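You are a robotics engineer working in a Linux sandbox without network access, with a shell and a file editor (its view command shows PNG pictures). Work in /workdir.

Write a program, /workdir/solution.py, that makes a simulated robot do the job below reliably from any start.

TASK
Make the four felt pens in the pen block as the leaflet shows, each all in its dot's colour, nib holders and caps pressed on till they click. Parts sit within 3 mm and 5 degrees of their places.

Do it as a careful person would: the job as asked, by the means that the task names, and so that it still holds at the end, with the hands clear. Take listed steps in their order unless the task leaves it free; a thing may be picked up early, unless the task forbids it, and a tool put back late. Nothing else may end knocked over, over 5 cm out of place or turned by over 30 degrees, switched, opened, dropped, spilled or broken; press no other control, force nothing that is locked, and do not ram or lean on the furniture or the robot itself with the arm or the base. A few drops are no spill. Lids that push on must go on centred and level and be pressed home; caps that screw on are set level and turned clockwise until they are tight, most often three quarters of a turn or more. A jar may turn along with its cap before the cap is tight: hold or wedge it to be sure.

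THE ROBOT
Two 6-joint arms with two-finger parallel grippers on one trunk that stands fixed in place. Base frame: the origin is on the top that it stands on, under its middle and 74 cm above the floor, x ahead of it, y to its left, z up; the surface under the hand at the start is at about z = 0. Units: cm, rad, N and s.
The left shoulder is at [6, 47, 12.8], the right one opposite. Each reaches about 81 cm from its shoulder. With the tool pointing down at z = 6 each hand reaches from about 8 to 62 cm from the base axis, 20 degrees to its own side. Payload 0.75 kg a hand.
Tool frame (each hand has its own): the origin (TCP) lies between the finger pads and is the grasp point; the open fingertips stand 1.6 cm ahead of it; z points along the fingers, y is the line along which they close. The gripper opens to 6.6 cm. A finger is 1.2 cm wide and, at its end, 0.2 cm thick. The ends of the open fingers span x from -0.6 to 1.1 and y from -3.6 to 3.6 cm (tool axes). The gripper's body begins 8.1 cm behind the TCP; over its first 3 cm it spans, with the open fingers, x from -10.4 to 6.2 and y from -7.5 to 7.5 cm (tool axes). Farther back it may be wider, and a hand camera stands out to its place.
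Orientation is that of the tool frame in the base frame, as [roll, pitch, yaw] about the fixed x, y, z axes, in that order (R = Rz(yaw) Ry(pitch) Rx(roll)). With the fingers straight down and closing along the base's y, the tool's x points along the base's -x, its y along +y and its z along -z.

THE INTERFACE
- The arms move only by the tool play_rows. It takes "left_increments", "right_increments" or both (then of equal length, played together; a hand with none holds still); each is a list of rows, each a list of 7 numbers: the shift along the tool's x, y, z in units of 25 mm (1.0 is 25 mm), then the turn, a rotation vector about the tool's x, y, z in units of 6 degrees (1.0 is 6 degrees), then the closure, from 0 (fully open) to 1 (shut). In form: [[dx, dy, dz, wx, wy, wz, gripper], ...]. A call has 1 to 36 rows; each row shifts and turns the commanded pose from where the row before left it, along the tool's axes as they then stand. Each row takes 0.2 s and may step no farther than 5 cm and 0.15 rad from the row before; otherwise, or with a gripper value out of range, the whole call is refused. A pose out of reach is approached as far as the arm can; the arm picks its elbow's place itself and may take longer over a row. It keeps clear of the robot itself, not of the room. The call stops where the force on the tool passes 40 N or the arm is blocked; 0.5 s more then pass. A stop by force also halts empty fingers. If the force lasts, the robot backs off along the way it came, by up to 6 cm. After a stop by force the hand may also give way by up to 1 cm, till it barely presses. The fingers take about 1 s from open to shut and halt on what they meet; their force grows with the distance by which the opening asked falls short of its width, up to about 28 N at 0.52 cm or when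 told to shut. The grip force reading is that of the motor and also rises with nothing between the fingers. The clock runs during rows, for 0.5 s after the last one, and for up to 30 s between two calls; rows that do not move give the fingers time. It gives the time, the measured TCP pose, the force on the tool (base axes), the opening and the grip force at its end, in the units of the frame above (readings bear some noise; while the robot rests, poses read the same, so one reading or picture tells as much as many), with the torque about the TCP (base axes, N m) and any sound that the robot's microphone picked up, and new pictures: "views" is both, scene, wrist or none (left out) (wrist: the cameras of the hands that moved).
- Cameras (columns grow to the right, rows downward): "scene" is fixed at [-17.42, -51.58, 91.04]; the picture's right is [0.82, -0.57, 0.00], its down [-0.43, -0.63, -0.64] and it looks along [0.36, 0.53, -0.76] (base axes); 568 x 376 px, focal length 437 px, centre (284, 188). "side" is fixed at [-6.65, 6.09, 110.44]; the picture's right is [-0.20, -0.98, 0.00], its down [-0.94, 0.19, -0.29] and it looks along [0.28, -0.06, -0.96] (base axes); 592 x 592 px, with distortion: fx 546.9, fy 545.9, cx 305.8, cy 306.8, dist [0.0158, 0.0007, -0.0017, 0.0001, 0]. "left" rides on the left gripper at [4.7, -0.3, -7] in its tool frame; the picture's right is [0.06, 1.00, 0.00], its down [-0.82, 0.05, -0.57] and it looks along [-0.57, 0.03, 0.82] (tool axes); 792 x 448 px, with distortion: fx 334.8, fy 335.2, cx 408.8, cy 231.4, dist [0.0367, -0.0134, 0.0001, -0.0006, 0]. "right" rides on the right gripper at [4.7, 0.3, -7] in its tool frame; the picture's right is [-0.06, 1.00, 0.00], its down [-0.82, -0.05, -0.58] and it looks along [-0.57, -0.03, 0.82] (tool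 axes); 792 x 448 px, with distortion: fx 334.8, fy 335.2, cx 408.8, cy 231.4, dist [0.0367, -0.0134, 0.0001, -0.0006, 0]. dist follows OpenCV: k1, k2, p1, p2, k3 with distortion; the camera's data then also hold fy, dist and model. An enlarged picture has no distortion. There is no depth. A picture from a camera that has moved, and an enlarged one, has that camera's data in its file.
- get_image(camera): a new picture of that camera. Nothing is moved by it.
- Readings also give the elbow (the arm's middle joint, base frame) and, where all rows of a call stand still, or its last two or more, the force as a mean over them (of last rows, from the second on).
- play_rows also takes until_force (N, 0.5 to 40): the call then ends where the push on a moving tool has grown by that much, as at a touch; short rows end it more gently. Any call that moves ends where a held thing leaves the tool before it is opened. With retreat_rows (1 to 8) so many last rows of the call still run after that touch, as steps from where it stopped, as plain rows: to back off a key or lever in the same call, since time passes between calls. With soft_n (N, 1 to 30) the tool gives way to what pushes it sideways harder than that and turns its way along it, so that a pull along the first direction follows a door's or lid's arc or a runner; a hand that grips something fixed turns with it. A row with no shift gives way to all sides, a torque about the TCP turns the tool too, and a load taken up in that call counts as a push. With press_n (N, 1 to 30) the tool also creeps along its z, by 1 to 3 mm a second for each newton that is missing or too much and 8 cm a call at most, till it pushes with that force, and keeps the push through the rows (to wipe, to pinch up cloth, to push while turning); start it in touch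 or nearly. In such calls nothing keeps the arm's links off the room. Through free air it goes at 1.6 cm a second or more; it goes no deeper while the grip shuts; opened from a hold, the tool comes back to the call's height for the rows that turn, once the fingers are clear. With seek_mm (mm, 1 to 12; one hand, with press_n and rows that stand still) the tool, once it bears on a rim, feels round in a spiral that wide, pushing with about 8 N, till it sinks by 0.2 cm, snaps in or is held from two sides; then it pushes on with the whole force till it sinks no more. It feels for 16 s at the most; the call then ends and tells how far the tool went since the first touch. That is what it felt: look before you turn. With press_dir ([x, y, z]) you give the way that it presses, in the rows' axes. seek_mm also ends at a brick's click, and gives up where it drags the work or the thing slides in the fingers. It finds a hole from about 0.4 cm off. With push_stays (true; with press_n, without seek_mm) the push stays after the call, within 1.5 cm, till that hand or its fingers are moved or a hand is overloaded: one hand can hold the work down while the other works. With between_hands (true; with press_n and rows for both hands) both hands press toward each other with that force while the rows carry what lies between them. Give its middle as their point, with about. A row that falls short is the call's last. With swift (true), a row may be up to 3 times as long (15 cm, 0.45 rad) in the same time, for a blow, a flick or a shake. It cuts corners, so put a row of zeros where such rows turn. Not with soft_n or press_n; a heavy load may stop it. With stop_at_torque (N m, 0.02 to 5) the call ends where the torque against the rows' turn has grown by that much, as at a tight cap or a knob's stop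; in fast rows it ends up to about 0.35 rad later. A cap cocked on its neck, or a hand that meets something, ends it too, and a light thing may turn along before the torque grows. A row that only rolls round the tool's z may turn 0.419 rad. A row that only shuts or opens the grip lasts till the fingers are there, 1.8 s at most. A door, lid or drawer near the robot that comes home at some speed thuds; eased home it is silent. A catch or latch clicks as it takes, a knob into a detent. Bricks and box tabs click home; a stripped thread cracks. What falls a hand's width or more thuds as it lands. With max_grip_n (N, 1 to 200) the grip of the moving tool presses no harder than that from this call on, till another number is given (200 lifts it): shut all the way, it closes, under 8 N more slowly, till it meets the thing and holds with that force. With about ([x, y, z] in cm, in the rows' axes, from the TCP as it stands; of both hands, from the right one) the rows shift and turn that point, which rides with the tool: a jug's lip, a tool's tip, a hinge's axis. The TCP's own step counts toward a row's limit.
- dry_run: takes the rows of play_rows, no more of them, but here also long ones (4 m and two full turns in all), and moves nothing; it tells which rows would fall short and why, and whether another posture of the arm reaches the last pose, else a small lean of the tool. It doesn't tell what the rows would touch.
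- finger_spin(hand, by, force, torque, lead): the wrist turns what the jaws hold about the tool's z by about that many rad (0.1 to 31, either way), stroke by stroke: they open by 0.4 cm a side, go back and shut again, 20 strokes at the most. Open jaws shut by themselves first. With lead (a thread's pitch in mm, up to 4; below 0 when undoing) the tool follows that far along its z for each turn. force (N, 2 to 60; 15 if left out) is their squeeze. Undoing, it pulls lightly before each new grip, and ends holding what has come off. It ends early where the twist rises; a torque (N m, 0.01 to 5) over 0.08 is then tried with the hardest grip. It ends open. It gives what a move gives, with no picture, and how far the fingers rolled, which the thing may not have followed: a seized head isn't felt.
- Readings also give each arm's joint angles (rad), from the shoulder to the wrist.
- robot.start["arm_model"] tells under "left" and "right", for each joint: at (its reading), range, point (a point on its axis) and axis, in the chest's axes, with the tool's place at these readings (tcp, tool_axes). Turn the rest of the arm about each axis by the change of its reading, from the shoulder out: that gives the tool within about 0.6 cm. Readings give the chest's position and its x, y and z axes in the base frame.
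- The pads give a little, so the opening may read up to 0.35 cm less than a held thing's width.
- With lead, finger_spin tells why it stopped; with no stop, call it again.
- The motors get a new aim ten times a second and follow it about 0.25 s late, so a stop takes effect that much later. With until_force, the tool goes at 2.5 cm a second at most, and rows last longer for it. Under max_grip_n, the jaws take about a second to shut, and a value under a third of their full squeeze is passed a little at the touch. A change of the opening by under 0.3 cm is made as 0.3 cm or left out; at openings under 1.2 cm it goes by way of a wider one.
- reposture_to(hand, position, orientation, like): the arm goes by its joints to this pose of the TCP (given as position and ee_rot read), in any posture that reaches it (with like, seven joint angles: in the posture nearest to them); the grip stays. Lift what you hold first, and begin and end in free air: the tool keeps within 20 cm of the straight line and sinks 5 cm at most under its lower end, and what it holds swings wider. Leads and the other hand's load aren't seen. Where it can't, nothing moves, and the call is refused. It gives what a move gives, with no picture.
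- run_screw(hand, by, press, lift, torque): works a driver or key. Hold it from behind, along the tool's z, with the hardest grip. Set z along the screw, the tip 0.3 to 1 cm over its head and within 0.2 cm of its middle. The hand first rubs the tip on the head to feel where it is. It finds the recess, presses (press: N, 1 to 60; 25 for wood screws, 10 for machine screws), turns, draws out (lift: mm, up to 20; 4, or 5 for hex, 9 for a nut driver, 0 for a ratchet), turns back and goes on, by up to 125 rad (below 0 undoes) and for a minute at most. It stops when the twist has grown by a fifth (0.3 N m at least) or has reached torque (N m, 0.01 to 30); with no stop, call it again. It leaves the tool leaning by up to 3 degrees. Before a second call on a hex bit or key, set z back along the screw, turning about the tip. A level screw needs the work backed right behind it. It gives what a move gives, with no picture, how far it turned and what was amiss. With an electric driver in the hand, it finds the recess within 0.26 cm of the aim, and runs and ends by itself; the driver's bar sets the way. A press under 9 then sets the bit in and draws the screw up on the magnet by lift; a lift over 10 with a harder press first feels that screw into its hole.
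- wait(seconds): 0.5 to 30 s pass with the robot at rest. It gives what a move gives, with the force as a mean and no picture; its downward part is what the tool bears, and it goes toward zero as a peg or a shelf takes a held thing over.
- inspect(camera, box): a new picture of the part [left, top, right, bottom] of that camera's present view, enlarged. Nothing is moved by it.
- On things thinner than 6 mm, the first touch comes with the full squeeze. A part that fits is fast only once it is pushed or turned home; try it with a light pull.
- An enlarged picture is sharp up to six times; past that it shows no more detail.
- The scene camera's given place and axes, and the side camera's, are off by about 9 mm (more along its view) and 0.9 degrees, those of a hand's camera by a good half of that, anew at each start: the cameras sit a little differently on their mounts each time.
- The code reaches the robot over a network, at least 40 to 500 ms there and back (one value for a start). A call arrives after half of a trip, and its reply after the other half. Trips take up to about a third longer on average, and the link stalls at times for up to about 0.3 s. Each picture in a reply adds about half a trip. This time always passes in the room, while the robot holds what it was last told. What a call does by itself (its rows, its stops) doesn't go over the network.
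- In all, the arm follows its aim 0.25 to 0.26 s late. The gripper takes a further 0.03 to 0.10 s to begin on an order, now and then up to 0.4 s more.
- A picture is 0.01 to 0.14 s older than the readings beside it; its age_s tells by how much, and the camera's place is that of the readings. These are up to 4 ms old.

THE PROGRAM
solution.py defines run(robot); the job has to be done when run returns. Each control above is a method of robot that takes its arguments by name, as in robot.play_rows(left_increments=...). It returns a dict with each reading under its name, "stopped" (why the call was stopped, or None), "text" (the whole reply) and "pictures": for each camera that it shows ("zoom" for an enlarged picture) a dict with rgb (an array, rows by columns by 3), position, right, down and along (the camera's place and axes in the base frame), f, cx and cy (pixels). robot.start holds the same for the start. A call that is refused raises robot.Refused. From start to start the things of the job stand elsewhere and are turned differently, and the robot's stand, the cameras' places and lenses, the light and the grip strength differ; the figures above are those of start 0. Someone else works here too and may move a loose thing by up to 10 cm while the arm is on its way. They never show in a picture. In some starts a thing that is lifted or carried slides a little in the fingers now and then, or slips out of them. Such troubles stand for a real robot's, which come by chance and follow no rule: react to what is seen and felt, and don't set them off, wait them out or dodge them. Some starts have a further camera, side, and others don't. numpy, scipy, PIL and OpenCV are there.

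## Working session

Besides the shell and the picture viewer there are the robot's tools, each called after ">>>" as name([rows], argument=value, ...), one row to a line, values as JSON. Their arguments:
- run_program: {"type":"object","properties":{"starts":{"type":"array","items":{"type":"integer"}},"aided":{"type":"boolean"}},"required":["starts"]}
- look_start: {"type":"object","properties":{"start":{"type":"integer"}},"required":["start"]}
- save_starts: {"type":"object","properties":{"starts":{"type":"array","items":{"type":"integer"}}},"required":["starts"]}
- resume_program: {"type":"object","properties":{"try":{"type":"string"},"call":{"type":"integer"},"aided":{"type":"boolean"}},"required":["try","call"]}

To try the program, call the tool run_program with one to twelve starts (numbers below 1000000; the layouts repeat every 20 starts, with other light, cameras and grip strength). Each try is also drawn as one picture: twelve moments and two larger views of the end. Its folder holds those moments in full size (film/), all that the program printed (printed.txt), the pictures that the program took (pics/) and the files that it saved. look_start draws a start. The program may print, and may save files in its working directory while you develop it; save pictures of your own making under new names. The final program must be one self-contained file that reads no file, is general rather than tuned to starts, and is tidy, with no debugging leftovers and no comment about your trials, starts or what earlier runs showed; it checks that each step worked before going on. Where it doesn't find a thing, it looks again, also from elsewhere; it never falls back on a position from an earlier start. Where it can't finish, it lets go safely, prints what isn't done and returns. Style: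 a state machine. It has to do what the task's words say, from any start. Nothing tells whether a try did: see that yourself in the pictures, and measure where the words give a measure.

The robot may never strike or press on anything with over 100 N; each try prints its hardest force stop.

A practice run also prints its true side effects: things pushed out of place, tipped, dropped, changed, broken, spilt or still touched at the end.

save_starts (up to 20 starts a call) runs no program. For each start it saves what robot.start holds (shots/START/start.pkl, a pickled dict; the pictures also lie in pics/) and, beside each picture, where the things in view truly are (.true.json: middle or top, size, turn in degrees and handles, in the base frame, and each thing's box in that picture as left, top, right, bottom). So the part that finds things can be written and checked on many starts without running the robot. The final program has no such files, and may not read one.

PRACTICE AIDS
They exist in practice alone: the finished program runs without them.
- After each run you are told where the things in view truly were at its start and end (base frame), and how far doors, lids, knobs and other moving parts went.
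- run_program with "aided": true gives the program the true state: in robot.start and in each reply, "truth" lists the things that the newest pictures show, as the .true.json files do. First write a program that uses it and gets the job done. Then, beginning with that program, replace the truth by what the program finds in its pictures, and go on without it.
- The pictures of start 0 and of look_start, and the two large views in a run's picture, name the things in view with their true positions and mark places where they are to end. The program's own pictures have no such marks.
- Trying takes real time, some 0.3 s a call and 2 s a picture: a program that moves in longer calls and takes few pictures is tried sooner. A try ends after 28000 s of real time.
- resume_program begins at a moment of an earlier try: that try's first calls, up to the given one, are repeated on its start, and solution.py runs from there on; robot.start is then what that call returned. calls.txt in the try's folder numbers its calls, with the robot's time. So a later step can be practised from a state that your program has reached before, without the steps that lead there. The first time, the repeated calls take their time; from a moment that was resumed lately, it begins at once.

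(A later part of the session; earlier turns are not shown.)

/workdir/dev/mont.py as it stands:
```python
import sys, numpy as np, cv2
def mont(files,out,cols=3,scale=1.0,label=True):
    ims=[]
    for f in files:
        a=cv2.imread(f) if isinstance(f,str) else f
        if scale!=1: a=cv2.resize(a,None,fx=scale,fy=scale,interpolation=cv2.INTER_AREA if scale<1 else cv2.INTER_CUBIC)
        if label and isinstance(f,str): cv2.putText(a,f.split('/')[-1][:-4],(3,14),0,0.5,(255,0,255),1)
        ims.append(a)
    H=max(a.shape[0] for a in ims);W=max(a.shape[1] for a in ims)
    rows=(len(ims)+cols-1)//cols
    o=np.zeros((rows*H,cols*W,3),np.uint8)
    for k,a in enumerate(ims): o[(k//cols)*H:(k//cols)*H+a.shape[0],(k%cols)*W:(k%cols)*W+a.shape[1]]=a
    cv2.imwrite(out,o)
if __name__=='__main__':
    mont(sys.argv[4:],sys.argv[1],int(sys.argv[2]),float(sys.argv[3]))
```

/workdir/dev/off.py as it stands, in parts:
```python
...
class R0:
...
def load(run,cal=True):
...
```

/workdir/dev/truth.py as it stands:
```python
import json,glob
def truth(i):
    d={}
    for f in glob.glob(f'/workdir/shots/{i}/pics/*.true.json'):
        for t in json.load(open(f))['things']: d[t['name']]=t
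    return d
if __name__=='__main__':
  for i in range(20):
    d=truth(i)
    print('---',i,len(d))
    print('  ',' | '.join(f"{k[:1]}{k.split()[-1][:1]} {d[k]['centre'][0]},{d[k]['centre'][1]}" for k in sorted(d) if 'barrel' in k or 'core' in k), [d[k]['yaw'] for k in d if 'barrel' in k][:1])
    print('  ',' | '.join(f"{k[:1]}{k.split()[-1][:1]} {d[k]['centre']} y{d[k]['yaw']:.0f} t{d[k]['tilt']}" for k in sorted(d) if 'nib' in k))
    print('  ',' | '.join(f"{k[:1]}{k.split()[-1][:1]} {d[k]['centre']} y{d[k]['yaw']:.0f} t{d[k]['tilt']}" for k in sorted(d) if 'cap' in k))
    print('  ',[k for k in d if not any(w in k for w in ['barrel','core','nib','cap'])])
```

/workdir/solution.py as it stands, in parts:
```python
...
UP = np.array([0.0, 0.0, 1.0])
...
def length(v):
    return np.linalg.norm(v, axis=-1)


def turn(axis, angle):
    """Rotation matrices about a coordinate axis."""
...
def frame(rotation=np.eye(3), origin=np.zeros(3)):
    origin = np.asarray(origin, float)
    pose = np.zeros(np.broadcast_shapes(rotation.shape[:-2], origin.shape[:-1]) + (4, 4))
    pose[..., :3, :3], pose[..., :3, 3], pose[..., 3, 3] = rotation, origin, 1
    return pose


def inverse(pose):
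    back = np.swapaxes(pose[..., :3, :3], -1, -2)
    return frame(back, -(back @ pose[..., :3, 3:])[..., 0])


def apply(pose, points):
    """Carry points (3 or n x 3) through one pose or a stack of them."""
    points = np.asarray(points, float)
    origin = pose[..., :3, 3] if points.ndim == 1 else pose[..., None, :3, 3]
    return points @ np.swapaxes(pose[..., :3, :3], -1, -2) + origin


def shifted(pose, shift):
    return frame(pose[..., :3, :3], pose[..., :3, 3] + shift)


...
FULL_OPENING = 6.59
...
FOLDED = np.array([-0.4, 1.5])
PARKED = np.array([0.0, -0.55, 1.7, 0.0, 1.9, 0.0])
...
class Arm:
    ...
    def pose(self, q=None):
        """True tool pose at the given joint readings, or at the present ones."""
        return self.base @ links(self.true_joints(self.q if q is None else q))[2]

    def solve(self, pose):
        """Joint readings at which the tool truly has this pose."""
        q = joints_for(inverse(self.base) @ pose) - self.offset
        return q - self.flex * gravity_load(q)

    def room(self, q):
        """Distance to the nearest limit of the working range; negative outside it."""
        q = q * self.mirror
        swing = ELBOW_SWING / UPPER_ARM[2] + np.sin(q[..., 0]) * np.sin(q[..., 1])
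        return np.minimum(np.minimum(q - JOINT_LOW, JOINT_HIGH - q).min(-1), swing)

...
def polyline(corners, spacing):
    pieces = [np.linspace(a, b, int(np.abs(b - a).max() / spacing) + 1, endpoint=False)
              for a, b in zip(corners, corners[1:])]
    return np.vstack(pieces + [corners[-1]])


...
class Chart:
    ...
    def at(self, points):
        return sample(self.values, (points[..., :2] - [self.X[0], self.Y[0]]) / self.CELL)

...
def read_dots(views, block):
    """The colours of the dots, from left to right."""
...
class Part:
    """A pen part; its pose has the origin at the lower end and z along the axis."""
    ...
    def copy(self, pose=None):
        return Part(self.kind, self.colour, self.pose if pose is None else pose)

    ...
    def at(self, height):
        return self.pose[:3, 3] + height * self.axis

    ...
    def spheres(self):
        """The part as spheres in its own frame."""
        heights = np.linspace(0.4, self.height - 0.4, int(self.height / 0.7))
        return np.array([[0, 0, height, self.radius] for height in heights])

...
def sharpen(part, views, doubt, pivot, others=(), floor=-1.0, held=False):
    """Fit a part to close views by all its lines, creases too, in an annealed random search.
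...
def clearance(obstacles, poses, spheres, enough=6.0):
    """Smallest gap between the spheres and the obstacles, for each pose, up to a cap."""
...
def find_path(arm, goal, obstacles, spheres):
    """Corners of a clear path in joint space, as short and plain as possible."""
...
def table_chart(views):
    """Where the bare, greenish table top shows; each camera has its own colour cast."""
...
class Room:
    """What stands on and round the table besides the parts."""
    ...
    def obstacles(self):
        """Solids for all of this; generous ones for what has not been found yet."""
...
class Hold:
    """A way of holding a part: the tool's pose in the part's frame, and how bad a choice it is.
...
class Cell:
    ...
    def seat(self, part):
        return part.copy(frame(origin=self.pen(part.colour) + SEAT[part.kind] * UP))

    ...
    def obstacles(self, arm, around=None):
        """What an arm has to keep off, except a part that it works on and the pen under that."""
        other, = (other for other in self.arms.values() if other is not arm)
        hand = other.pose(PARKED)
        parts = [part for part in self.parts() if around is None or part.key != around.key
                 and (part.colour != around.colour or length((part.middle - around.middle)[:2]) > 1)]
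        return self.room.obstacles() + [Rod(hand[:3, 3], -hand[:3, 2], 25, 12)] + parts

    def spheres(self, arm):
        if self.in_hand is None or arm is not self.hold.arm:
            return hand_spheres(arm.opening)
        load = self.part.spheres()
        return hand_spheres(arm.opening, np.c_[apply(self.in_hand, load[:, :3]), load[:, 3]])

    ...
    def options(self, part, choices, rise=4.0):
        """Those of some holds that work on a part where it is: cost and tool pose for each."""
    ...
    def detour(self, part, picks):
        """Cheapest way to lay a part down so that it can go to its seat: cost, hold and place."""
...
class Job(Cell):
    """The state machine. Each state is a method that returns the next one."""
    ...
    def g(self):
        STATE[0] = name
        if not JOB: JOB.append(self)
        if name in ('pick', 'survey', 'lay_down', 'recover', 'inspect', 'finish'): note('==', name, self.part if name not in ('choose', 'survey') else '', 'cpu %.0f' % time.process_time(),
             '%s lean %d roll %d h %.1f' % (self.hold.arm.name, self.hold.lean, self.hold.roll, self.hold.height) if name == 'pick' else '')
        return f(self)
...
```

```bash
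cd /workdir; cat runs/014_start0/notes.txt | head -230; cat dev/t15.py; cat dev/off.py; cat dev/ov.py
```

```text
v16 == survey  cpu 6 
v25 found [] [26.07 37.02  0.17] [ 26.52 -27.78  -0.00] [43.82  0.27  0.08] (np.float64(67.5), np.float64(-63.25))
v25 ways [1.3]
v25 == pick blue barrel cpu 18 left lean 0 roll 0 h 7.0
v26 pick 0.66 [-0.05 -0.20 -0.10] [-0.02  0.01  1.00]
v27 pick 0.71 [-0.03 -0.24 -0.03] [-0.02  0.01  1.00]
v27 grip 1.87 [-0.06  0.00 -0.11]
v27 lookouts [0.00 2.00] 0.92 [-2.77 -1.15] 0.88
v28 held 0.60 21 [-0.06 -0.02  0.09 -0.01  0.01  0.00]
v29 held 0.91 1 [-0.10 -0.06  0.07 -0.01  0.00 -0.00]
v29 hole 4 [-0.01 -0.04  0.04]
v30 held 0.73 1 [ 0.01  0.01 -0.03  0.00  0.00  0.00]
v30 poke [-0.02  0.02  0.27] [ 0.00 -0.03 -0.99] 2.20
v30 seat [-0.09 -0.04 -0.07] 1.80
v31 check 0.71 [-0.08  0.04 -0.22] [0.00 0.00 1.00]
v31 ways [1.2]
v31 == pick green barrel cpu 19 left lean 0 roll 0 h 7.0
v32 pick 0.53 [ 0.06 -0.07 -0.14] [0.01 0.00 1.00]
v33 pick 0.56 [ 0.07 -0.10 -0.11] [0.01 0.01 1.00]
v33 grip 1.87 [-0.09  0.00  0.03]
v33 lookouts [1.85 0.77] 0.92 [-2.12  2.12] 0.88
v34 held 0.63 1 [-0.00  0.10  0.11  0.01  0.00  0.00]
v35 held 0.54 21 [ 0.01 -0.01 -0.01 -0.00  0.00 -0.00]
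v35 hole 5 [-0.04 -0.02  0.09]
v36 held 0.49 21 [ 0.07  0.01  0.13  0.00 -0.02  0.00]
v36 poke [-0.05 -0.03  0.50] [ 0.08  0.06 -0.91] 2.50
v36 seat [ 0.03  0.02 -0.04] 2.10
v37 check 0.68 [ 0.06  0.13 -0.34] [ 0.01 -0.02  1.00]
v37 ways [1.2]
v37 == pick yellow barrel cpu 21 left lean 0 roll 0 h 7.0
v38 pick 0.66 [-0.26 -0.15 -0.17] [-0.01 -0.00  1.00]
v39 pick 0.75 [-0.22 -0.16  0.02] [-0.00  0.00  1.00]
v39 grip 1.87 [0.08 0.00 0.00]
v39 lookouts [1.85 0.77] 0.92 [-2.12  2.12] 0.88
v40 held 0.92 1 [ 0.04  0.00  0.17 -0.00 -0.01 -0.00]
v41 held 0.96 1 [-0.01 -0.01  0.07 -0.00 -0.01 -0.00]
v41 hole 5 [-0.04 -0.03 -0.00]
v42 held 0.90 1 [-0.01 -0.00  0.03 -0.00  0.00  0.00]
v42 poke [-0.01 -0.00  0.35] [ 0.03 -0.01 -0.67] 2.30
v42 seat [-0.00 -0.04  0.06] 2.40
v43 check 0.77 [ 0.01 -0.01 -0.14] [0.00 0.00 1.00]
v43 ways [1.1]
v43 == pick red barrel cpu 22 left lean 0 roll 0 h 7.0
v44 pick 0.80 [ 0.07  0.06 -0.10] [0.01 0.00 1.00]
v45 pick 0.87 [ 0.08  0.02 -0.11] [0.01 0.00 1.00]
v45 grip 1.87 [0.01 0.00 0.04]
v45 lookouts [1.85 0.77] 0.92 [-2.12  2.12] 0.88
v46 held 0.87 1 [ 0.04  0.06  0.08  0.00 -0.00 -0.00]
v47 held 0.86 1 [ 0.00 -0.00 -0.02 -0.00  0.00 -0.00]
v47 hole 4 [-0.02 -0.01  0.02]
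v48 held 0.80 1 [-0.01  0.00  0.01  0.00 -0.00  0.00]
v48 poke [-0.05 -0.02  0.29] [-0.04 -0.02 -0.75] 2.80
v48 seat [-0.08  0.07  0.05] 1.00
v49 check 0.90 [-0.05  0.08 -0.17] [-0.00  0.00  1.00]
v49 ways [1.6]
v49 == pick blue core cpu 22 left lean 15 roll 0 h 8.9
v50 pick 1.00 [0.00 0.02 0.00] [0.01 0.00 1.00]
v51 pick 1.00 [0.01 0.01 0.00] [ 0.01 -0.00  1.00]
v51 grip 1.05 [0.04 0.00 0.05]
v51 lookouts [2.77 1.15] 0.88 [-2.12  2.12] 0.88
v52 held 0.90 1 [-0.22  0.03 -0.02  0.00  0.03  0.00]
v53 held 0.98 1 [ 0.15 -0.01  0.03 -0.00 -0.02 -0.00]
v53 pen 0.86 [ 0.06  0.00 -0.17] [0.00 0.01 1.00]
v54 held 0.78 1 [-0.70 -0.02 -0.06 -0.00  0.09 -0.00]
v54 poke [ 0.19 -0.13  0.59] [ 0.12 -0.23  0.03] 5.90
v55 poke [0.00 0.04 0.25] [-0.05 -0.39 -0.01] 10.30
v56 poke [ 0.17 -0.03  0.59] [ 0.13 -0.20  0.04] 5.50
v57 poke [-0.00  0.11  0.24] [-0.01 -0.08  0.06] 5.40
v58 poke [-0.13  0.11  0.33] [-0.26 -0.32  0.01] 8.90
v59 poke [-0.11 -0.01  0.36] [-0.20 -0.34  0.06] 5.20
v60 poke [ 0.04 -0.11  0.39] [-0.01 -0.36  0.05] 6.40
v61 SETBACK the blue core does not go in
v61 == recover blue core cpu 23 
v61 lookouts [4.16 1.72] 0.82 [0.00 4.50] 0.82
v62 held 0.99 1 [ 0.72  0.00  0.05  0.00 -0.08 -0.00]
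v63 held 0.98 1 [-0.01  0.01  0.02  0.00 -0.00 -0.00]
v63 pen 0.91 [ 0.09  0.04 -0.14] [0.01 0.00 1.00]
v64 held 0.74 1 [-0.52  0.01 -0.04  0.00  0.06  0.00]
v64 poke [-0.02 -0.04  0.37] [-0.18 -0.22  0.01] 5.50
v65 poke [ 0.00 -0.04  0.62] [-0.16 -0.20 -0.01] 5.50
v66 poke [0.14 0.03 0.35] [ 0.04 -0.23 -0.02] 5.60
v67 poke [0.04 0.07 0.37] [ 0.07 -0.01 -0.01] 4.30
v68 poke [-0.10  0.13  0.48] [-0.27 -0.42 -0.08] 12.40
v69 poke [-0.10 -0.05  0.40] [-0.24 -0.31 -0.02] 5.10
v70 poke [ 0.02 -0.13  0.41] [ 0.02 -0.33 -0.03] 5.50
v71 SETBACK the blue core does not go in
v71 == recover blue core cpu 24 
v71 lookouts [-1.15  2.77] 0.88 [4.50 0.00] 0.82
v72 held 0.96 1 [ 0.61 -0.08  0.08 -0.01 -0.07 -0.00]
v73 held 0.91 1 [-0.00  0.01  0.02  0.00 -0.00  0.00]
v73 pen 0.89 [ 0.10  0.06 -0.11] [0.00 0.00 1.00]
v74 held 0.72 1 [-0.48  0.05 -0.16  0.00  0.06  0.00]
v74 poke [-0.01  0.02  0.32] [-0.08 -0.15 -0.04] 5.70
v75 poke [-0.01  0.02  0.39] [-0.22 -0.32 -0.07] 10.10
v76 poke [0.11 0.03 0.36] [ 0.11  0.02 -0.78] 2.30
v76 seat [ 0.02  0.05 -0.17] 2.80
v77 check 1.00 [-0.10 -0.11  0.20] [-0.00 -0.00  1.00]
v77 ways [1.4]
v77 == pick green core cpu 24 left lean 0 roll 0 h 8.9
v78 pick 1.00 [-0.13 -0.13  0.07] [-0.01 -0.00  1.00]
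v79 pick 0.98 [-0.14 -0.13  0.12] [-0.00 -0.00  1.00]
v79 grip 1.05 [-0.01  0.00  0.02]
v79 lookouts [0.77 1.85] 0.92 [-0.77 -1.85] 0.92
v80 held 0.96 1 [ 0.18  0.07  0.07  0.01 -0.02 -0.00]
v81 held 0.95 1 [-0.00 -0.01  0.03 -0.00 -0.00  0.00]
v81 pen 0.46 [ 0.04 -0.09 -0.08] [ 0.01 -0.01  1.00]
v82 held 0.63 21 [-0.18  0.02 -0.02  0.00  0.02  0.00]
v82 poke [-0.02 -0.04  0.39] [-0.06  0.05 -0.81] 3.10
v82 seat [ 0.02  0.09 -0.10] 2.40
v83 check 0.93 [-0.03  0.17  0.16] [-0.00  0.00  1.00]
v83 ways [1.3]
v83 == pick yellow core cpu 25 left lean 0 roll 0 h 8.9
v84 pick 0.97 [ 0.01 -0.01  0.02] [0.00 0.00 1.00]
v85 pick 0.99 [ 0.01 -0.02  0.04] [0.00 0.00 1.00]
v85 grip 1.05 [-0.02  0.00  0.02]
v85 lookouts [2.00 0.00] 0.92 [-1.15  2.77] 0.88
v86 held 0.93 1 [ 0.07  0.01  0.10 -0.00 -0.00  0.00]
v87 held 0.95 1 [ 0.02  0.00 -0.05 -0.00 -0.00  0.00]
v87 pen 0.86 [-0.04 -0.00 -0.09] [0.00 0.00 1.00]
v88 held 0.76 21 [ 0.09 -0.00  0.10 -0.00 -0.02 -0.00]
v88 poke [0.02 0.06 0.44] [-0.01  0.06 -0.79] 2.30
v88 seat [-0.02  0.10  0.00] 2.70
v89 check 1.00 [0.03 0.06 0.07] [0.00 0.00 1.00]
v89 ways [1.3]
v89 == pick red core cpu 26 left lean 0 roll 0 h 8.9
v90 pick 1.00 [-0.06 -0.17  0.04] [-0.00  0.00  1.00]
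v91 pick 1.00 [-0.07 -0.18  0.02] [-0.00  0.00  1.00]
v91 grip 1.05 [-0.08  0.00 -0.03]
v91 lookouts [0.77 1.85] 0.92 [-0.77 -1.85] 0.92
v92 held 0.91 1 [ 0.03 -0.00  0.04 -0.00 -0.00  0.00]
v93 held 0.98 1 [ 0.00 -0.00 -0.01 -0.00  0.00  0.00]
v93 pen 0.76 [-0.06  0.03 -0.15] [0.00 0.00 1.00]
v94 held 0.67 21 [-0.03  0.02  0.04  0.00  0.00  0.00]
v94 poke [ 0.01 -0.02  0.46] [-0.07  0.02 -0.78] 1.50
v94 seat [-0.10  0.00  0.10] 1.80
v95 check 0.90 [-0.03  0.04  0.19] [-0.00  0.00  1.00]
v95 ways [4.6]
v95 == pick red holder cpu 27 left lean 65 roll 3 h 1.1
v96 pick 0.96 [-0.03 -0.08  0.05] [-0.85  0.48 -0.21]
v97 pick 0.96 [-0.04 -0.07  0.07] [-0.85  0.48 -0.21]
v97 grip 1.91 [-0.11  0.00  0.01]
v97 lookouts [3.06 7.39] 0.68 [0.00 8.00] 0.68
v98 held 0.75 1 [-0.03 -0.02 -0.03  0.01  0.01  0.00]
v99 held 0.67 1 [ 0.00  0.01 -0.03  0.00  0.01  0.00]
v99 pen 0.75 [-0.12  0.20 -0.17] [ 0.01 -0.00  1.00]
v100 held 0.64 1 [ 0.02  0.00  0.02  0.00 -0.01  0.00]
v100 poke [0.02 0.01 0.44] [-0.00 -0.17 -0.39] 6.00
v100 seat [-0.01 -0.17  0.41] 6.30
v100 press 4 [ 0.09 -0.16  0.30] 7.60 0
v100 press 8 [ 0.07 -0.10  0.15] 11.50 0
v100 press 12 [ 0.09 -0.08  0.12] 12.10 0
v100 heard: snap
v100 press 16 [-0.09  0.14 -0.20] 13.40 1
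v101 check 1.00 [ 0.09 -0.20 -0.06] [ 0.01 -0.01  1.00]
v101 ways [15.5, 1.5]
v101 == pick green holder cpu 28 right lean 15 roll 3 h 1.1
v102 pick 0.75 [0.04 0.14 0.13] [-0.00 -0.00  1.00]
v103 pick 0.75 [ 0.03  0.14 -0.07] [-0.01 -0.01  1.00]
v103 grip 1.91 [-0.05  0.00 -0.01]
v103 lookouts [-0.77 -1.85] 0.92 [ 2.77 -1.15] 0.88
v104 held 0.72 1 [-0.04  0.00  0.07 -0.00 -0.03 -0.00]
v105 held 0.70 1 [ 0.00  0.02 -0.07  0.00 -0.03 -0.00]
v105 pen 0.81 [-0.10  0.06 -0.07] [-0.01  0.03  1.00]
v106 held 0.57 21 [ 0.29 -0.04  0.22 -0.01 -0.03  0.00]
v106 poke [-0.01 -0.07  0.42] [0.03 0.38 0.01] 11.30
v107 poke [0.04 0.01 0.47] [ 0.06  0.23 -0.39] 9.90
v107 seat [0.06 0.13 0.38] 8.70
v107 press 4 [0.07 0.14 0.37] 10.50 0
v107 press 8 [0.04 0.04 0.32] 12.10 0
v107 heard: snap
v107 press 12 [ 0.02  0.15 -0.07] 14.40 1
v108 check 0.86 [ 0.11  0.01 -0.11] [0.00 0.01 1.00]
v108 ways [inf, inf, 9.3, 8.5]
v108 == pick blue holder cpu 35 left lean 120 roll 0 h 1.1
v109 pick 0.99 [-0.03 -0.01 -0.05] [-0.92 -0.35 -0.19]
v110 pick 0.96 [-0.04 -0.02 -0.06] [-0.92 -0.35 -0.19]
v110 grip 1.89 [0.02 0.00 0.01]
v110 == lay_down blue holder cpu 35 
v111 held 0.79 1 [-0.11  0.02  0.08 -0.00 -0.01 -0.00]
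v111 ways [inf, 4.5]
v111 == pick blue holder cpu 35 right lean 55 roll 3 h 1.1
v112 pick 0.82 [ 0.05  0.14 -0.01] [ 0.02 -0.98 -0.19]
v113 pick 0.78 [ 0.06  0.22 -0.06] [ 0.02 -0.98 -0.19]
v113 grip 1.89 [0.30 0.00 0.16]
v113 lookouts [ 2.30 -5.54] 0.76 [-0.00 -8.00] 0.68
v114 held 0.55 21 [ 0.47  0.06 -0.46 -0.01 -0.07 -0.00]
v115 held 0.68 1 [ 0.08  0.01 -0.13 -0.00  0.02  0.00]
v115 pen 0.65 [-0.15  0.00 -0.21] [-0.00 -0.00  1.00]
v116 held 0.63 1 [ 0.03  0.02 -0.10 -0.00  0.01 -0.00]
v116 poke [-0.02  0.13  0.69] [-0.07  0.38  0.49] 16.30
v117 poke [-0.06 -0.01  0.50] [-0.07  0.50  0.46] 15.20
v118 poke [0.11 0.05 0.50] [0.05 0.48 0.42] 15.30
v119 poke [0.04 0.12 0.52] [-0.03  0.53  0.41] 16.10
v120 poke [-0.14  0.08  0.44] [-0.13  0.14 -0.89] 6.30
v120 seat [-0.02 -0.04 -0.09] -1.00
v120 press 4 [-0.04 -0.06 -0.17] 4.00 0
v120 press 8 [-0.00 -0.08 -0.31] 9.90 0
v120 press 12 [ 0.02 -0.09 -0.33] 7.70 0
v120 press 16 [-0.00 -0.14 -0.33] 8.30 0
v120 press 20 [-0.00 -0.23 -0.43] 10.40 0
v120 press 24 [-0.01 -0.24 -0.44] 14.20 0
v120 heard: snap
v120 press 28 [-0.04 -0.28 -0.77] 15.90 1
v121 check 0.94 [0.15 0.06 0.03] [0.03 0.02 1.00]
v121 ways [inf, 9.3]
v121 == pick yellow holder cpu 40 right lean 120 roll 0 h 0.8
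v122 pick 0.99 [0.05 0.02 0.09] [-0.88  0.43 -0.20]
v123 pick 0.98 [0.05 0.03 0.09] [-0.88  0.43 -0.20]
v123 grip 1.89 [0.08 0.00 0.03]
v123 == lay_down yellow holder cpu 40 
v124 held 0.94 1 [-0.02 -0.02  0.09  0.00 -0.01 -0.00]
v124 ways [5.0]
v124 == pick yellow holder cpu 41 left lean 55 roll 3 h 1.1
v125 pick 0.85 [-0.14 -0.03 -0.12] [-0.00  0.98 -0.19]
v126 pick 0.81 [-0.14 -0.05 -0.12] [ 0.00  0.98 -0.19]
v126 grip 1.89 [0.19 0.00 0.09]
v126 lookouts [ 0.77 -1.85] -0.08 [-3.18 -3.18] -0.18
v127 held 0.82 1 [-0.18 -0.02 -0.13  0.01  0.05  0.00]
v128 held 0.82 1 [-0.02 -0.01  0.05  0.00  0.00  0.00]
v128 pen 0.98 [-0.15  0.06 -0.02] [-0.00  0.00  1.00]
v129 held 0.54 21 [-0.06  0.01  0.11  0.00 -0.01 -0.00]
v129 poke [ 0.06 -0.03  0.40] [ 0.19 -0.12 -0.33] 6.10
v130 poke [ 0.04 -0.01  0.44] [ 0.11 -0.16 -0.33] 6.90
v131 poke [0.11 0.00 0.35] [ 0.19 -0.16 -0.33] 5.40
v132 poke [-0.08  0.22  0.31] [ 0.16 -0.05 -0.34] 6.80
v133 poke [-0.08  0.13  0.34] [-0.02 -0.04 -0.31] 5.60
v134 poke [-0.10 -0.08  0.47] [-0.03 -0.13 -0.36] 7.40
v135 poke [ 0.10 -0.14  0.43] [ 0.13 -0.27 -0.33] 6.40
v136 SETBACK the yellow holder does not go in
v136 == recover yellow holder cpu 42 
from off import *
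from solution import *
np.set_printoptions(precision=2,suppress=True,linewidth=200,floatmode='fixed')
def draw2(v,p,others=(),w=300,z=1):
    im=v.raw.copy();im=(255*(im/255)**0.7).astype(np.uint8)
    for x,y in v.project(p.visible_lines(v.eye,others,0.2)[0]): cv2.circle(im,(int(round(x)),int(round(y))),1,(255,0,255) if p.colour!='red' else (255,255,0),-1)
    c=v.project(p.ends).mean(0).astype(int);x0=int(np.clip(c[0]-w//2,0,im.shape[1]-w));return im[:,x0:x0+w]
if __name__=='__main__':
  import time
  L,arms,V=load('/workdir/runs/'+sys.argv[1]);ims=[];show=eval(sys.argv[2]);last=None
  for i,v in enumerate(V[:141]):
    m=v.meta
    if m['in_hand'] is None or v.tag=='check':last=None;continue
    if last is None: last=m['in_hand'];n=0;print()
    n+=1
    if n>3:continue
    p=Part(*m['part'],last);h=apply(inverse(last),[0,0,1.0])[2]
    t=time.time();s=sharpen(p,[v],(0.15,0.03,0.15,0.015,0.05),h,held=True)
    print(i,str(p)[0]+p.kind[:2],'%.2f %.2f'%s,twist(frame(),inverse(last)@p.pose)[:5],end=' | ')
    if n==3: print('run',twist(frame(),inverse(last)@V[i+1].meta['in_hand'])[:5] if V[i+1].meta['in_hand'] is not None else twist(frame(),inverse(last)@m['in_hand'])[:5],end='')
    if i in show: ims.append(draw2(v,p.copy(v.tool@p.pose)))
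  print(time.time()-t);mont(ims,'/tmp/ov.png',4)
import sys,pickle,glob,cv2,numpy as np
sys.path.insert(0,'/workdir');sys.path.insert(0,'/workdir/dev')
import os;os.chdir("/tmp")
import solution as S
S.View.__init__=getattr(S,"_view_init",S.View.__init__)
from mont import mont
from truth import truth
class R0:
    def __init__(s,start): s.start=start
def load(run,cal=True):
    L=pickle.load(open(run+'/log.pkl','rb'))
    r=R0(L['start']);arms={h:S.Arm(r,h) for h in('left','right')}
    if cal:
        for a,c in zip(arms.values(),L['cal']): a.calibrate(c)
    files=sorted(glob.glob(run+'/pics/*_zoom.png'),key=lambda f:int(f.split('/')[-1].split('_')[0]));V=[]
    for m,f in zip(L['views'],files):
        a=arms[m['name']];a.q=m['q'];a.opening=m['opening'];raw=cv2.imread(f)
        v=S.View(a,dict(m['picture'],rgb=raw[...,::-1]));v.tag=m['tag'];v.file=f;v.raw=raw;v.meta=m;V.append(v)
    return L,arms,V
# overlay: python3 ov.py run first last [scale] ; draws the known parts (at next view's state) on the views
import sys
from off import *
def draw(v,meta,col=(255,0,255)):
    im=v.raw.copy()
    parts=[S.Part(*p) for p in meta['parts']]
    if meta['in_hand'] is not None and v.meta['in_hand'] is not None:
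        parts.append(S.Part(*meta['part'],v.tool@meta['in_hand']))
    for p in parts:
        if not v.shows(p.ends).any(): continue
        pts,_=p.outline(v.eye,[o for o in parts if o is not p],0.25)
        pts=pts[pts[:,2]>S.sunk(p)]
        for x,y in v.project(pts): cv2.circle(im,(int(round(x)),int(round(y))),1,col,-1)
    return im
if __name__=='__main__':
    run='/workdir/runs/'+sys.argv[1];L,arms,V=load(run)
    idx=[]
    for a in sys.argv[2].split(','):
        b=a.split('-');idx+=list(range(int(b[0]),int(b[-1])+1))
    ims=[]
    for i in idx:
        im=draw(V[i],V[min(i+1,len(V)-1)].meta if V[min(i+1,len(V)-1)].tag==V[i].tag else V[i].meta) if len(sys.argv)<6 else V[i].raw.copy()
        cv2.putText(im,'%d %s'%(i,V[i].tag),(3,24),0,0.9,(255,0,255),2);ims.append(im)
    mont(ims,'/tmp/ov.png',int(sys.argv[4]) if len(sys.argv)>4 else 2,float(sys.argv[3]) if len(sys.argv)>3 else 0.75)
```

View /workdir/start0/pics/000_side.png

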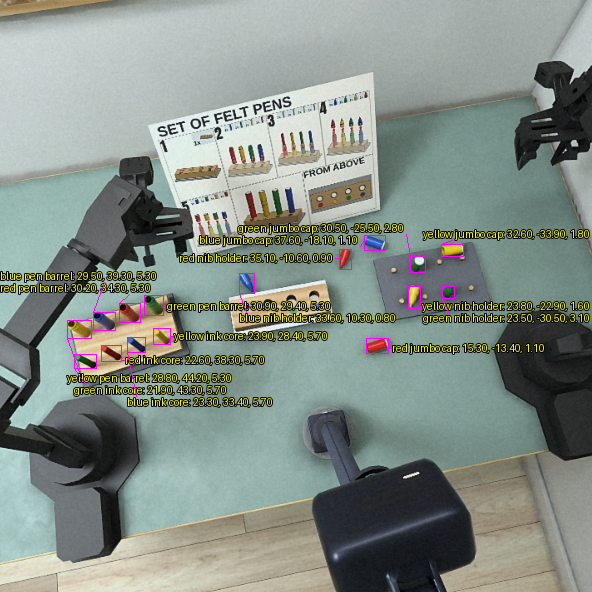

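```bash
cd /workdir/dev; cat > t16.py <<'EOF'
from off import *
from solution import *
import time
np.set_printoptions(precision=2,suppress=True,linewidth=200,floatmode='fixed')
L,arms,V=load('/workdir/runs/014_start0')
rng=np.random.default_rng(1)
SN=(0.15,0.03,0.15,0.015,0.05);LO=eval(sys.argv[1])
last=None;res=[]
for i,v in enumerate(V[:131]):
    m=v.meta
    if m['in_hand'] is None or v.tag=='check':last=None;continue
    if last is None: last=m['in_hand'];n=0
    n+=1
    if n>3 or n==2:continue
    p=Part(*m['part'],last);h=apply(inverse(last),[0,0,1.0])[2]
    s0=sharpen(p,[v],SN,h,held=True)[1]
    out=[]
    for k in range(4):
        d=np.array([rng.normal()*0.3,0,rng.normal()*0.6]) if k else np.zeros(3);t=rng.normal()*0.12*(k>0)
        piv=frame(origin=h*UP)
        st=p.pose@piv@frame(turn(1,t),d)@inverse(piv)
        a=p.copy(st);sa=sharpen(a,[v],SN,h,held=True)[1]
        b=p.copy(st);sharpen(b,[v],LO,h,held=True);sb=sharpen(b,[v],SN,h,held=True)[1]
        e=lambda z:length(z.at(0)-p.at(0))
        out.append('%.1f:(%.2f %.2f|%.2f %.2f)'%(e(p.copy(st)),sa,e(a),sb,e(b)))
        res.append((e(a),e(b),e(b) if sb>sa+0.05 else e(a)))
    print(i,str(p)[0]+p.kind[:2],'%.2f'%s0,*out)
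print((np.array(res)>0.15).mean(0))
EOF
time python3 t16.py "(0.5,0.03,0.7,0.015,0.2)"
```

```text
28 bba 0.60 0.0:(0.61 0.02|0.61 0.03) 1.4:(0.61 0.03|0.61 0.04) 0.8:(0.61 0.07|0.61 0.04) 0.2:(0.61 0.07|0.61 0.04)
30 bba 0.58 0.0:(0.59 0.02|0.59 0.03) 0.5:(0.59 0.02|0.58 0.03) 0.4:(0.59 0.06|0.58 0.03) 0.5:(0.58 0.05|0.59 0.03)
34 gba 0.66 0.0:(0.66 0.01|0.66 0.04) 1.2:(0.66 0.10|0.66 0.03) 1.3:(0.46 1.25|0.49 1.81) 0.3:(0.66 0.02|0.67 0.05)
36 gba 0.62 0.0:(0.64 0.07|0.64 0.07) 2.0:(0.62 0.13|0.64 0.06) 0.8:(0.63 0.10|0.64 0.07) 0.6:(0.64 0.06|0.64 0.08)
40 yba 0.64 0.0:(0.64 0.03|0.64 0.03) 0.6:(0.64 0.04|0.64 0.06) 0.1:(0.64 0.05|0.64 0.02) 1.0:(0.64 0.11|0.64 0.03)
42 yba 0.64 0.0:(0.65 0.03|0.65 0.05) 0.5:(0.65 0.11|0.65 0.04) 0.8:(0.60 0.25|0.66 0.08) 0.8:(0.62 0.10|0.65 0.05)
46 rba 0.67 0.0:(0.67 0.02|0.67 0.03) 1.1:(0.68 0.10|0.67 0.06) 0.3:(0.66 0.07|0.67 0.02) 1.0:(0.58 0.48|0.67 0.01)
48 rba 0.65 0.0:(0.66 0.01|0.66 0.03) 0.9:(0.62 0.11|0.66 0.01) 0.7:(0.65 0.06|0.65 0.02) 0.1:(0.65 0.04|0.65 0.03)
52 bco 0.74 0.0:(0.74 0.02|0.74 0.04) 1.6:(0.67 0.99|0.75 0.22) 1.0:(0.74 0.04|0.75 0.15) 0.6:(0.74 0.04|0.75 0.17)
54 bco 0.70 0.0:(0.70 0.01|0.70 0.03) 0.4:(0.70 0.07|0.70 0.14) 1.4:(0.61 1.36|0.70 0.17) 0.9:(0.62 0.86|0.70 0.14)
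80 gco 0.74 0.0:(0.74 0.03|0.74 0.02) 0.5:(0.73 0.10|0.74 0.02) 1.3:(0.74 0.03|0.74 0.00) 1.1:(0.67 0.45|0.74 0.04)
82 gco 0.67 0.0:(0.67 0.03|0.67 0.04) 0.9:(0.67 0.10|0.67 0.08) 0.8:(0.67 0.03|0.67 0.03) 0.8:(0.66 0.28|0.67 0.09)
86 yco 0.74 0.0:(0.75 0.01|0.75 0.02) 1.8:(0.68 1.54|0.68 1.68) 2.2:(0.71 0.37|0.75 0.06) 0.9:(0.73 0.25|0.74 0.04)
88 yco 0.71 0.0:(0.71 0.01|0.72 0.03) 0.3:(0.72 0.16|0.72 0.16) 0.6:(0.71 0.19|0.72 0.16) 0.9:(0.71 0.02|0.72 0.09)
92 rco 0.76 0.0:(0.76 0.02|0.76 0.01) 0.5:(0.76 0.07|0.76 0.04) 0.5:(0.75 0.09|0.76 0.03) 1.4:(0.76 0.02|0.76 0.01)
94 rco 0.69 0.0:(0.70 0.01|0.69 0.02) 1.0:(0.63 0.78|0.69 0.13) 1.6:(0.59 0.62|0.69 0.11) 1.3:(0.64 1.24|0.64 1.19)
98 rho 0.65 0.0:(0.66 0.00|0.66 0.01) 0.4:(0.66 0.03|0.66 0.01) 0.4:(0.65 0.02|0.66 0.01) 0.4:(0.65 0.02|0.66 0.01)
100 rho 0.67 0.0:(0.68 0.00|0.68 0.01) 0.0:(0.68 0.01|0.68 0.01) 0.7:(0.66 0.06|0.68 0.02) 0.7:(0.68 0.02|0.68 0.01)
104 gho 0.57 0.0:(0.58 0.02|0.58 0.04) 0.6:(0.30 0.76|0.30 0.88) 0.8:(0.56 0.08|0.58 0.04) 0.9:(0.55 0.15|0.58 0.08)
106 gho 0.62 0.0:(0.63 0.00|0.63 0.02) 1.0:(0.39 1.02|0.63 0.01) 1.0:(0.39 1.02|0.63 0.04) 0.4:(0.64 0.04|0.63 0.02)
111 bho 0.67 0.0:(0.68 0.00|0.68 0.00) 0.8:(0.32 0.84|0.51 1.34) 0.0:(0.66 0.00|0.68 0.00) 0.8:(0.24 0.91|0.68 0.00)
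114 bho 0.66 0.0:(0.67 0.02|0.67 0.03) 0.2:(0.66 0.03|0.67 0.04) 0.7:(0.66 0.07|0.67 0.05) 0.2:(0.67 0.03|0.67 0.05)
116 bho 0.64 0.0:(0.65 0.00|0.65 0.00) 0.3:(0.65 0.01|0.65 0.00) 0.3:(0.64 0.02|0.65 0.03) 0.7:(0.63 0.05|0.65 0.01)
124 yho 0.64 0.0:(0.65 0.00|0.65 0.00) 0.4:(0.64 0.00|0.65 0.00) 0.3:(0.64 0.03|0.65 0.00) 0.5:(0.64 0.00|0.64 0.01)
127 yho 0.68 0.0:(0.68 0.01|0.68 0.00) 0.2:(0.68 0.04|0.68 0.01) 0.8:(0.68 0.05|0.68 0.01) 0.3:(0.68 0.03|0.68 0.01)
129 yho 0.67 0.0:(0.67 0.01|0.68 0.02) 0.2:(0.68 0.00|0.68 0.02) 0.4:(0.67 0.05|0.67 0.02) 0.3:(0.66 0.01|0.68 0.03)
[0.20 0.10 0.12]
real	1m26.417s
user	1m21.630s
sys	0m6.803s
```

```bash
cd /workdir; cat runs/014_start0/notes.txt | sed -n '230,330p' | cut -c1-150; cat dev/mk.sh; ls runs/014_start0 | head -20; tail -3 runs/014_start0/calls.txt
```

```text
v136 == recover yellow holder cpu 42 
v136 lookouts [-0.00 -2.00] -0.08 [-0.00 -2.00] -0.08
v137 held 0.63 1 [-0.05 -0.00 -0.10 -0.00  0.03 -0.00]
v138 held 0.69 1 [-0.01  0.00  0.04 -0.00 -0.01 -0.00]
v138 pen 0.03 [-0.09 -0.17  0.01] [0.00 0.00 1.00]
v138 SETBACK the yellow barrel is not where it was
v138 == recover yellow holder cpu 42 
v138 lookouts [-0.00 -2.00] -0.08 [-0.00 -2.00] -0.08
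v139 held 0.67 1 [-0.02 -0.01 -0.05 -0.00  0.01 -0.00]
v140 held 0.68 1 [ 0.00  0.00 -0.03  0.00  0.01  0.00]
v140 pen 0.02 [ 0.06 -0.19  0.01] [-0.00  0.00  1.00]
v140 SETBACK the yellow barrel is not where it was
v140 == recover yellow holder cpu 43 
v140 == lay_down yellow holder cpu 43 
v141 held 0.69 1 [-0.02  0.02  0.08  0.00 -0.01  0.00]
v141 SETBACK the left arm has no clear path
v141 == recover yellow holder cpu 45 
v141 == lay_down yellow holder cpu 45 
v142 held 0.73 1 [-0.02  0.00  0.05  0.00 -0.01  0.00]
v142 SETBACK the left arm has no clear path
v142 == recover yellow holder cpu 45 
v142 == lay_down yellow holder cpu 45 
v143 held 0.71 1 [-0.01  0.00  0.02  0.00 -0.00  0.00]
v143 SETBACK the left arm has no clear path
v143 == recover yellow holder cpu 46 
v143 == lay_down yellow holder cpu 46 
v144 held 0.75 1 [-0.01  0.00  0.03  0.00 -0.01 -0.00]
v144 SETBACK the left arm has no clear path
v144 == recover yellow holder cpu 46 
v144 == lay_down yellow holder cpu 46 
v145 held 0.81 1 [-0.00  0.00  0.01 -0.00 -0.00 -0.00]
v145 SETBACK the left arm has no clear path
v145 == recover yellow holder cpu 47 
v145 == lay_down yellow holder cpu 47 
v146 held 0.79 1 [-0.01  0.00  0.03  0.00 -0.00 -0.00]
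v146 SETBACK the left arm has no clear path
v146 == recover yellow holder cpu 47 
v146 == lay_down yellow holder cpu 47 
v147 held 0.76 1 [-0.00 -0.00  0.01 -0.00 -0.00 -0.00]
v147 SETBACK the left arm has no clear path
v147 == recover yellow holder cpu 47 
v147 == lay_down yellow holder cpu 47 
v148 held 0.76 1 [ 0.00 -0.00 -0.00 -0.00 -0.00 -0.00]
v148 SETBACK the left arm has no clear path
v148 == recover yellow holder cpu 48 
v148 == lay_down yellow holder cpu 48 
v149 held 0.77 1 [-0.00 -0.00  0.01 -0.00 -0.00 -0.00]
v149 SETBACK the left arm has no clear path
v149 == recover yellow holder cpu 48 
v149 == lay_down yellow holder cpu 48 
v150 held 0.75 1 [-0.00 -0.00 -0.01 -0.00  0.00 -0.00]
v150 SETBACK the left arm has no clear path
v150 == recover yellow holder cpu 48 
v150 == lay_down yellow holder cpu 48 
v151 held 0.78 1 [-0.00  0.00  0.00 -0.00  0.00 -0.00]
v151 SETBACK the left arm has no clear path
v151 == recover yellow holder cpu 49 
v151 == lay_down yellow holder cpu 49 
v152 held 0.78 1 [-0.00 -0.00  0.00  0.00 -0.00 -0.00]
v152 SETBACK the left arm has no clear path
v152 == recover yellow holder cpu 49 
v152 == lay_down yellow holder cpu 49 
v153 held 0.77 1 [ 0.00 -0.00 -0.02 -0.00  0.00  0.00]
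v153 SETBACK the left arm has no clear path
v153 == recover yellow holder cpu 49 
v153 == lay_down yellow holder cpu 49 
v154 held 0.72 1 [ 0.00  0.01  0.02  0.00 -0.00  0.00]
v154 SETBACK the left arm has no clear path
v154 == recover yellow holder cpu 50 
v154 == lay_down yellow holder cpu 50 
v155 held 0.74 1 [-0.00  0.00  0.01  0.00 -0.00  0.00]
v155 SETBACK the left arm has no clear path
v155 == recover yellow holder cpu 50 
v155 == lay_down yellow holder cpu 50 
v156 held 0.78 1 [-0.00  0.00 -0.01  0.00  0.00  0.00]
v156 SETBACK the left arm has no clear path
v156 == recover yellow holder cpu 50 
v156 == lay_down yellow holder cpu 50 
v157 held 0.69 1 [ 0.00 -0.00 -0.01 -0.00  0.00  0.00]
v157 SETBACK the left arm has no clear path
v157 == recover yellow holder cpu 50 
v157 == lay_down yellow holder cpu 50 
v158 held 0.74 1 [-0.00  0.00  0.00  0.00  0.00 -0.00]
v158 SETBACK the left arm has no clear path
v158 == recover yellow holder cpu 51 
v158 SETBACK the left arm cannot follow that line
v158 == recover yellow holder cpu 51 
v158 SETBACK the left arm cannot follow that line
v158 == recover yellow holder cpu 51 
v158 SETBACK the left arm cannot follow that line
v158 == recover yellow holder cpu 51 
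v158 SETBACK the left arm cannot follow that line
v158 == recover yellow holder cpu 51 
v158 SETBACK the left arm cannot follow that line
v158 == recover yellow holder cpu 51 
v158 SETBACK the left arm cannot follow that line
v158 == recover yellow holder cpu 51 
v158 SETBACK the left arm cannot follow that line
v158 == recover yellow holder cpu 51 
v158 SETBACK the left arm cannot follow that line
v158 == recover yellow holder cpu 51 
#!/bin/bash
cd /workdir/src && cat "$@" > ../solution.py && python3 -m py_compile ../solution.py && wc -l ../solution.py
calls.txt
film
film.png
log.pkl
notes.txt
pics
printed.txt
solution.py
595 1007.2 s inspect
596 1012.2 s play_rows
597 1013.4 s play_rows
```

```bash
cd /workdir/dev; cat > rejob.py <<'EOF'
from off import *
from solution import *
np.set_printoptions(precision=2,suppress=True,linewidth=200,floatmode='fixed')
def rejob(run,i,chart=True):
    L,arms,V=load('/workdir/runs/'+run)
    j=Job(R0(L['start']));j.arms=arms;j.room=Room(arms.values());j.room.block=L['block']
    first=[k for k,v in enumerate(V) if v.tag not in('prepare','calibrate','survey')]
    if chart: j.room.chart=table_chart(V[:first[0]] if first else V)
    j.room.rack,j.room.mat,j.room.leaflet,j.room.walls=L['room']
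    j.dots=read_dots([v for v in V if v.tag=='calibrate'],j.room.block)
    m=V[i].meta
    for k,c,p in m['parts']:
        p=Part(k,c,p);(j.seated if length(p.middle-j.seat(p).middle)<0.3 else j.loose)[p.key]=p
    for a in arms.values(): a.q=PARKED.copy();a.opening=FULL_OPENING
    a=arms[m['name']];a.q=m['q'];a.opening=m['opening']
    if m['part']: j.part=Part(*m['part'],None)
    if m['in_hand'] is not None:
        j.in_hand=m['in_hand'];j.part.pose=a.pose()@j.in_hand
        j.hold=Hold(a,apply(inverse(j.in_hand),UP)[2],0,0,1,0);j.hold.pose=inverse(j.in_hand);a.closure=1
    j.target=m['target']
    return j,a,V,L
EOF
cat > t17.py <<'EOF'
from rejob import *
j,a,V,L=rejob('014_start0',141)
print(a.q,L['room'])
c,_,rest=j.detour(j.part,{j.hold:(0,None)});print(c,rest.middle,rest.axis)
pose=j.options(rest,[j.hold])[j.hold][1];g=a.solve(shifted(pose,4*UP));print(g)
ob=j.obstacles(a);sp=j.spheres(a)
print(clearance(ob,a.pose(np.array([a.q,g])),sp))
print(find_path(a,g,ob,sp))
for o in ob: print(type(o).__name__,clearance([o],a.pose(np.array([a.q,g])),sp),end=';')
path=polyline([a.q,np.r_[a.q[0],FOLDED,a.q[3:]],np.r_[g[0],FOLDED,g[3:]],g],0.1)
print(np.c_[path,a.room(path),clearance(ob,a.pose(path),sp)])
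EOF
python3 t17.py
```

```text
[-0.83  0.02  2.10 -1.44  0.60 -1.39] (array([26.07, 37.02,  0.17]), array([ 26.52, -27.78,  -0.00]), array([43.82,  0.27,  0.08]), (np.float64(67.5), np.float64(-63.25)))
4.947024734604875 [16.00 12.77  0.86] [ 0.49  0.85 -0.19]
[-0.94  0.05  2.32 -1.13  0.72  1.93]
[1.32 1.11]
None
Box [6.00 3.51];Rod [6.00 6.00];Rod [6.00 6.00];Rod [6.00 6.00];Rod [6.00 6.00];Rod [6.00 6.00];Rod [6.00 6.00];Box [6.00 4.02];Box [6.00 5.64];Box [6.00 6.00];Box [6.00 6.00];Rod [6.00 6.00];Rod [6.00 6.00];Rod [6.00 6.00];Rod [6.00 6.00];Rod [6.00 6.00];Rod [6.00 6.00];Rod [6.00 6.00];Rod [6.00 6.00];Box [6.00 6.00];Box [6.00 6.00];Box [6.00 6.00];Rod [6.00 6.00];Part [6.00 6.00];Part [6.00 6.00];Part [6.00 6.00];Part [6.00 6.00];Part [6.00 6.00];Part [4.43 6.00];Part [4.22 4.95];Part [6.00 1.44];Part [6.00 6.00];Part [3.46 6.00];Part [3.11 4.85];Part [4.93 1.53];Part [2.49 1.11];Part [1.32 6.00];Part [5.77 6.00];[[-0.83  0.02  2.10 -1.44  0.60 -1.39  0.35  1.32]
 [-0.83 -0.04  2.02 -1.44  0.60 -1.39  0.35  5.92]
 [-0.83 -0.10  1.93 -1.44  0.60 -1.39  0.34  6.00]
 [-0.83 -0.16  1.84 -1.44  0.60 -1.39  0.30  6.00]
 [-0.83 -0.22  1.76 -1.44  0.60 -1.39  0.26  6.00]
 [-0.83 -0.28  1.67 -1.44  0.60 -1.39  0.21  6.00]
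 [-0.83 -0.34  1.59 -1.44  0.60 -1.39  0.17  6.00]
 [-0.83 -0.40  1.50 -1.44  0.60 -1.39  0.13  6.00]
 [-0.83 -0.40  1.50 -1.43  0.60 -1.29  0.13  6.00]
 [-0.84 -0.40  1.50 -1.42  0.61 -1.20  0.13  6.00]
 [-0.84 -0.40  1.50 -1.41  0.61 -1.10  0.13  6.00]
 [-0.84 -0.40  1.50 -1.40  0.61 -1.00  0.13  6.00]
 [-0.85 -0.40  1.50 -1.39  0.62 -0.90  0.13  6.00]
 [-0.85 -0.40  1.50 -1.39  0.62 -0.81  0.12  6.00]
 [-0.85 -0.40  1.50 -1.38  0.63 -0.71  0.12  6.00]
 [-0.86 -0.40  1.50 -1.37  0.63 -0.61  0.12  6.00]
 [-0.86 -0.40  1.50 -1.36  0.63 -0.51  0.12  6.00]
 [-0.86 -0.40  1.50 -1.35  0.64 -0.42  0.12  6.00]
 [-0.87 -0.40  1.50 -1.34  0.64 -0.32  0.12  6.00]
 [-0.87 -0.40  1.50 -1.33  0.64 -0.22  0.12  6.00]
 [-0.87 -0.40  1.50 -1.32  0.65 -0.12  0.12  6.00]
 [-0.88 -0.40  1.50 -1.31  0.65 -0.03  0.12  6.00]
 [-0.88 -0.40  1.50 -1.30  0.65  0.07  0.12  6.00]
 [-0.88 -0.40  1.50 -1.29  0.66  0.17  0.12  6.00]
 [-0.89 -0.40  1.50 -1.28  0.66  0.27  0.11  6.00]
 [-0.89 -0.40  1.50 -1.28  0.67  0.37  0.11  6.00]
 [-0.89 -0.40  1.50 -1.27  0.67  0.46  0.11  6.00]
 [-0.90 -0.40  1.50 -1.26  0.67  0.56  0.11  6.00]
 [-0.90 -0.40  1.50 -1.25  0.68  0.66  0.11  6.00]
 [-0.90 -0.40  1.50 -1.24  0.68  0.76  0.11  6.00]
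 [-0.91 -0.40  1.50 -1.23  0.68  0.85  0.11  6.00]
 [-0.91 -0.40  1.50 -1.22  0.69  0.95  0.11  6.00]
 [-0.91 -0.40  1.50 -1.21  0.69  1.05  0.11  6.00]
 [-0.92 -0.40  1.50 -1.20  0.69  1.15  0.11  6.00]
 [-0.92 -0.40  1.50 -1.19  0.70  1.24  0.11  6.00]
 [-0.92 -0.40  1.50 -1.18  0.70  1.34  0.11  6.00]
 [-0.93 -0.40  1.50 -1.18  0.71  1.44  0.11  6.00]
 [-0.93 -0.40  1.50 -1.17  0.71  1.54  0.10  6.00]
 [-0.93 -0.40  1.50 -1.16  0.71  1.63  0.10  6.00]
 [-0.94 -0.40  1.50 -1.15  0.72  1.73  0.10  6.00]
 [-0.94 -0.40  1.50 -1.14  0.72  1.83  0.10  6.00]
 [-0.94 -0.40  1.50 -1.13  0.72  1.93  0.10  6.00]
 [-0.94 -0.35  1.59 -1.13  0.72  1.93  0.14  6.00]
 [-0.94 -0.30  1.68 -1.13  0.72  1.93  0.18  6.00]
 [-0.94 -0.25  1.77 -1.13  0.72  1.93  0.22  6.00]
 [-0.94 -0.20  1.87 -1.13  0.72  1.93  0.26  6.00]
 [-0.94 -0.15  1.96 -1.13  0.72  1.93  0.29  6.00]
 [-0.94 -0.10  2.05 -1.13  0.72  1.93  0.33  6.00]
 [-0.94 -0.05  2.14 -1.13  0.72  1.93  0.38  3.86]
 [-0.94 -0.00  2.23 -1.13  0.72  1.93  0.38  1.11]
 [-0.94  0.05  2.32 -1.13  0.72  1.93  0.38  1.11]]
```

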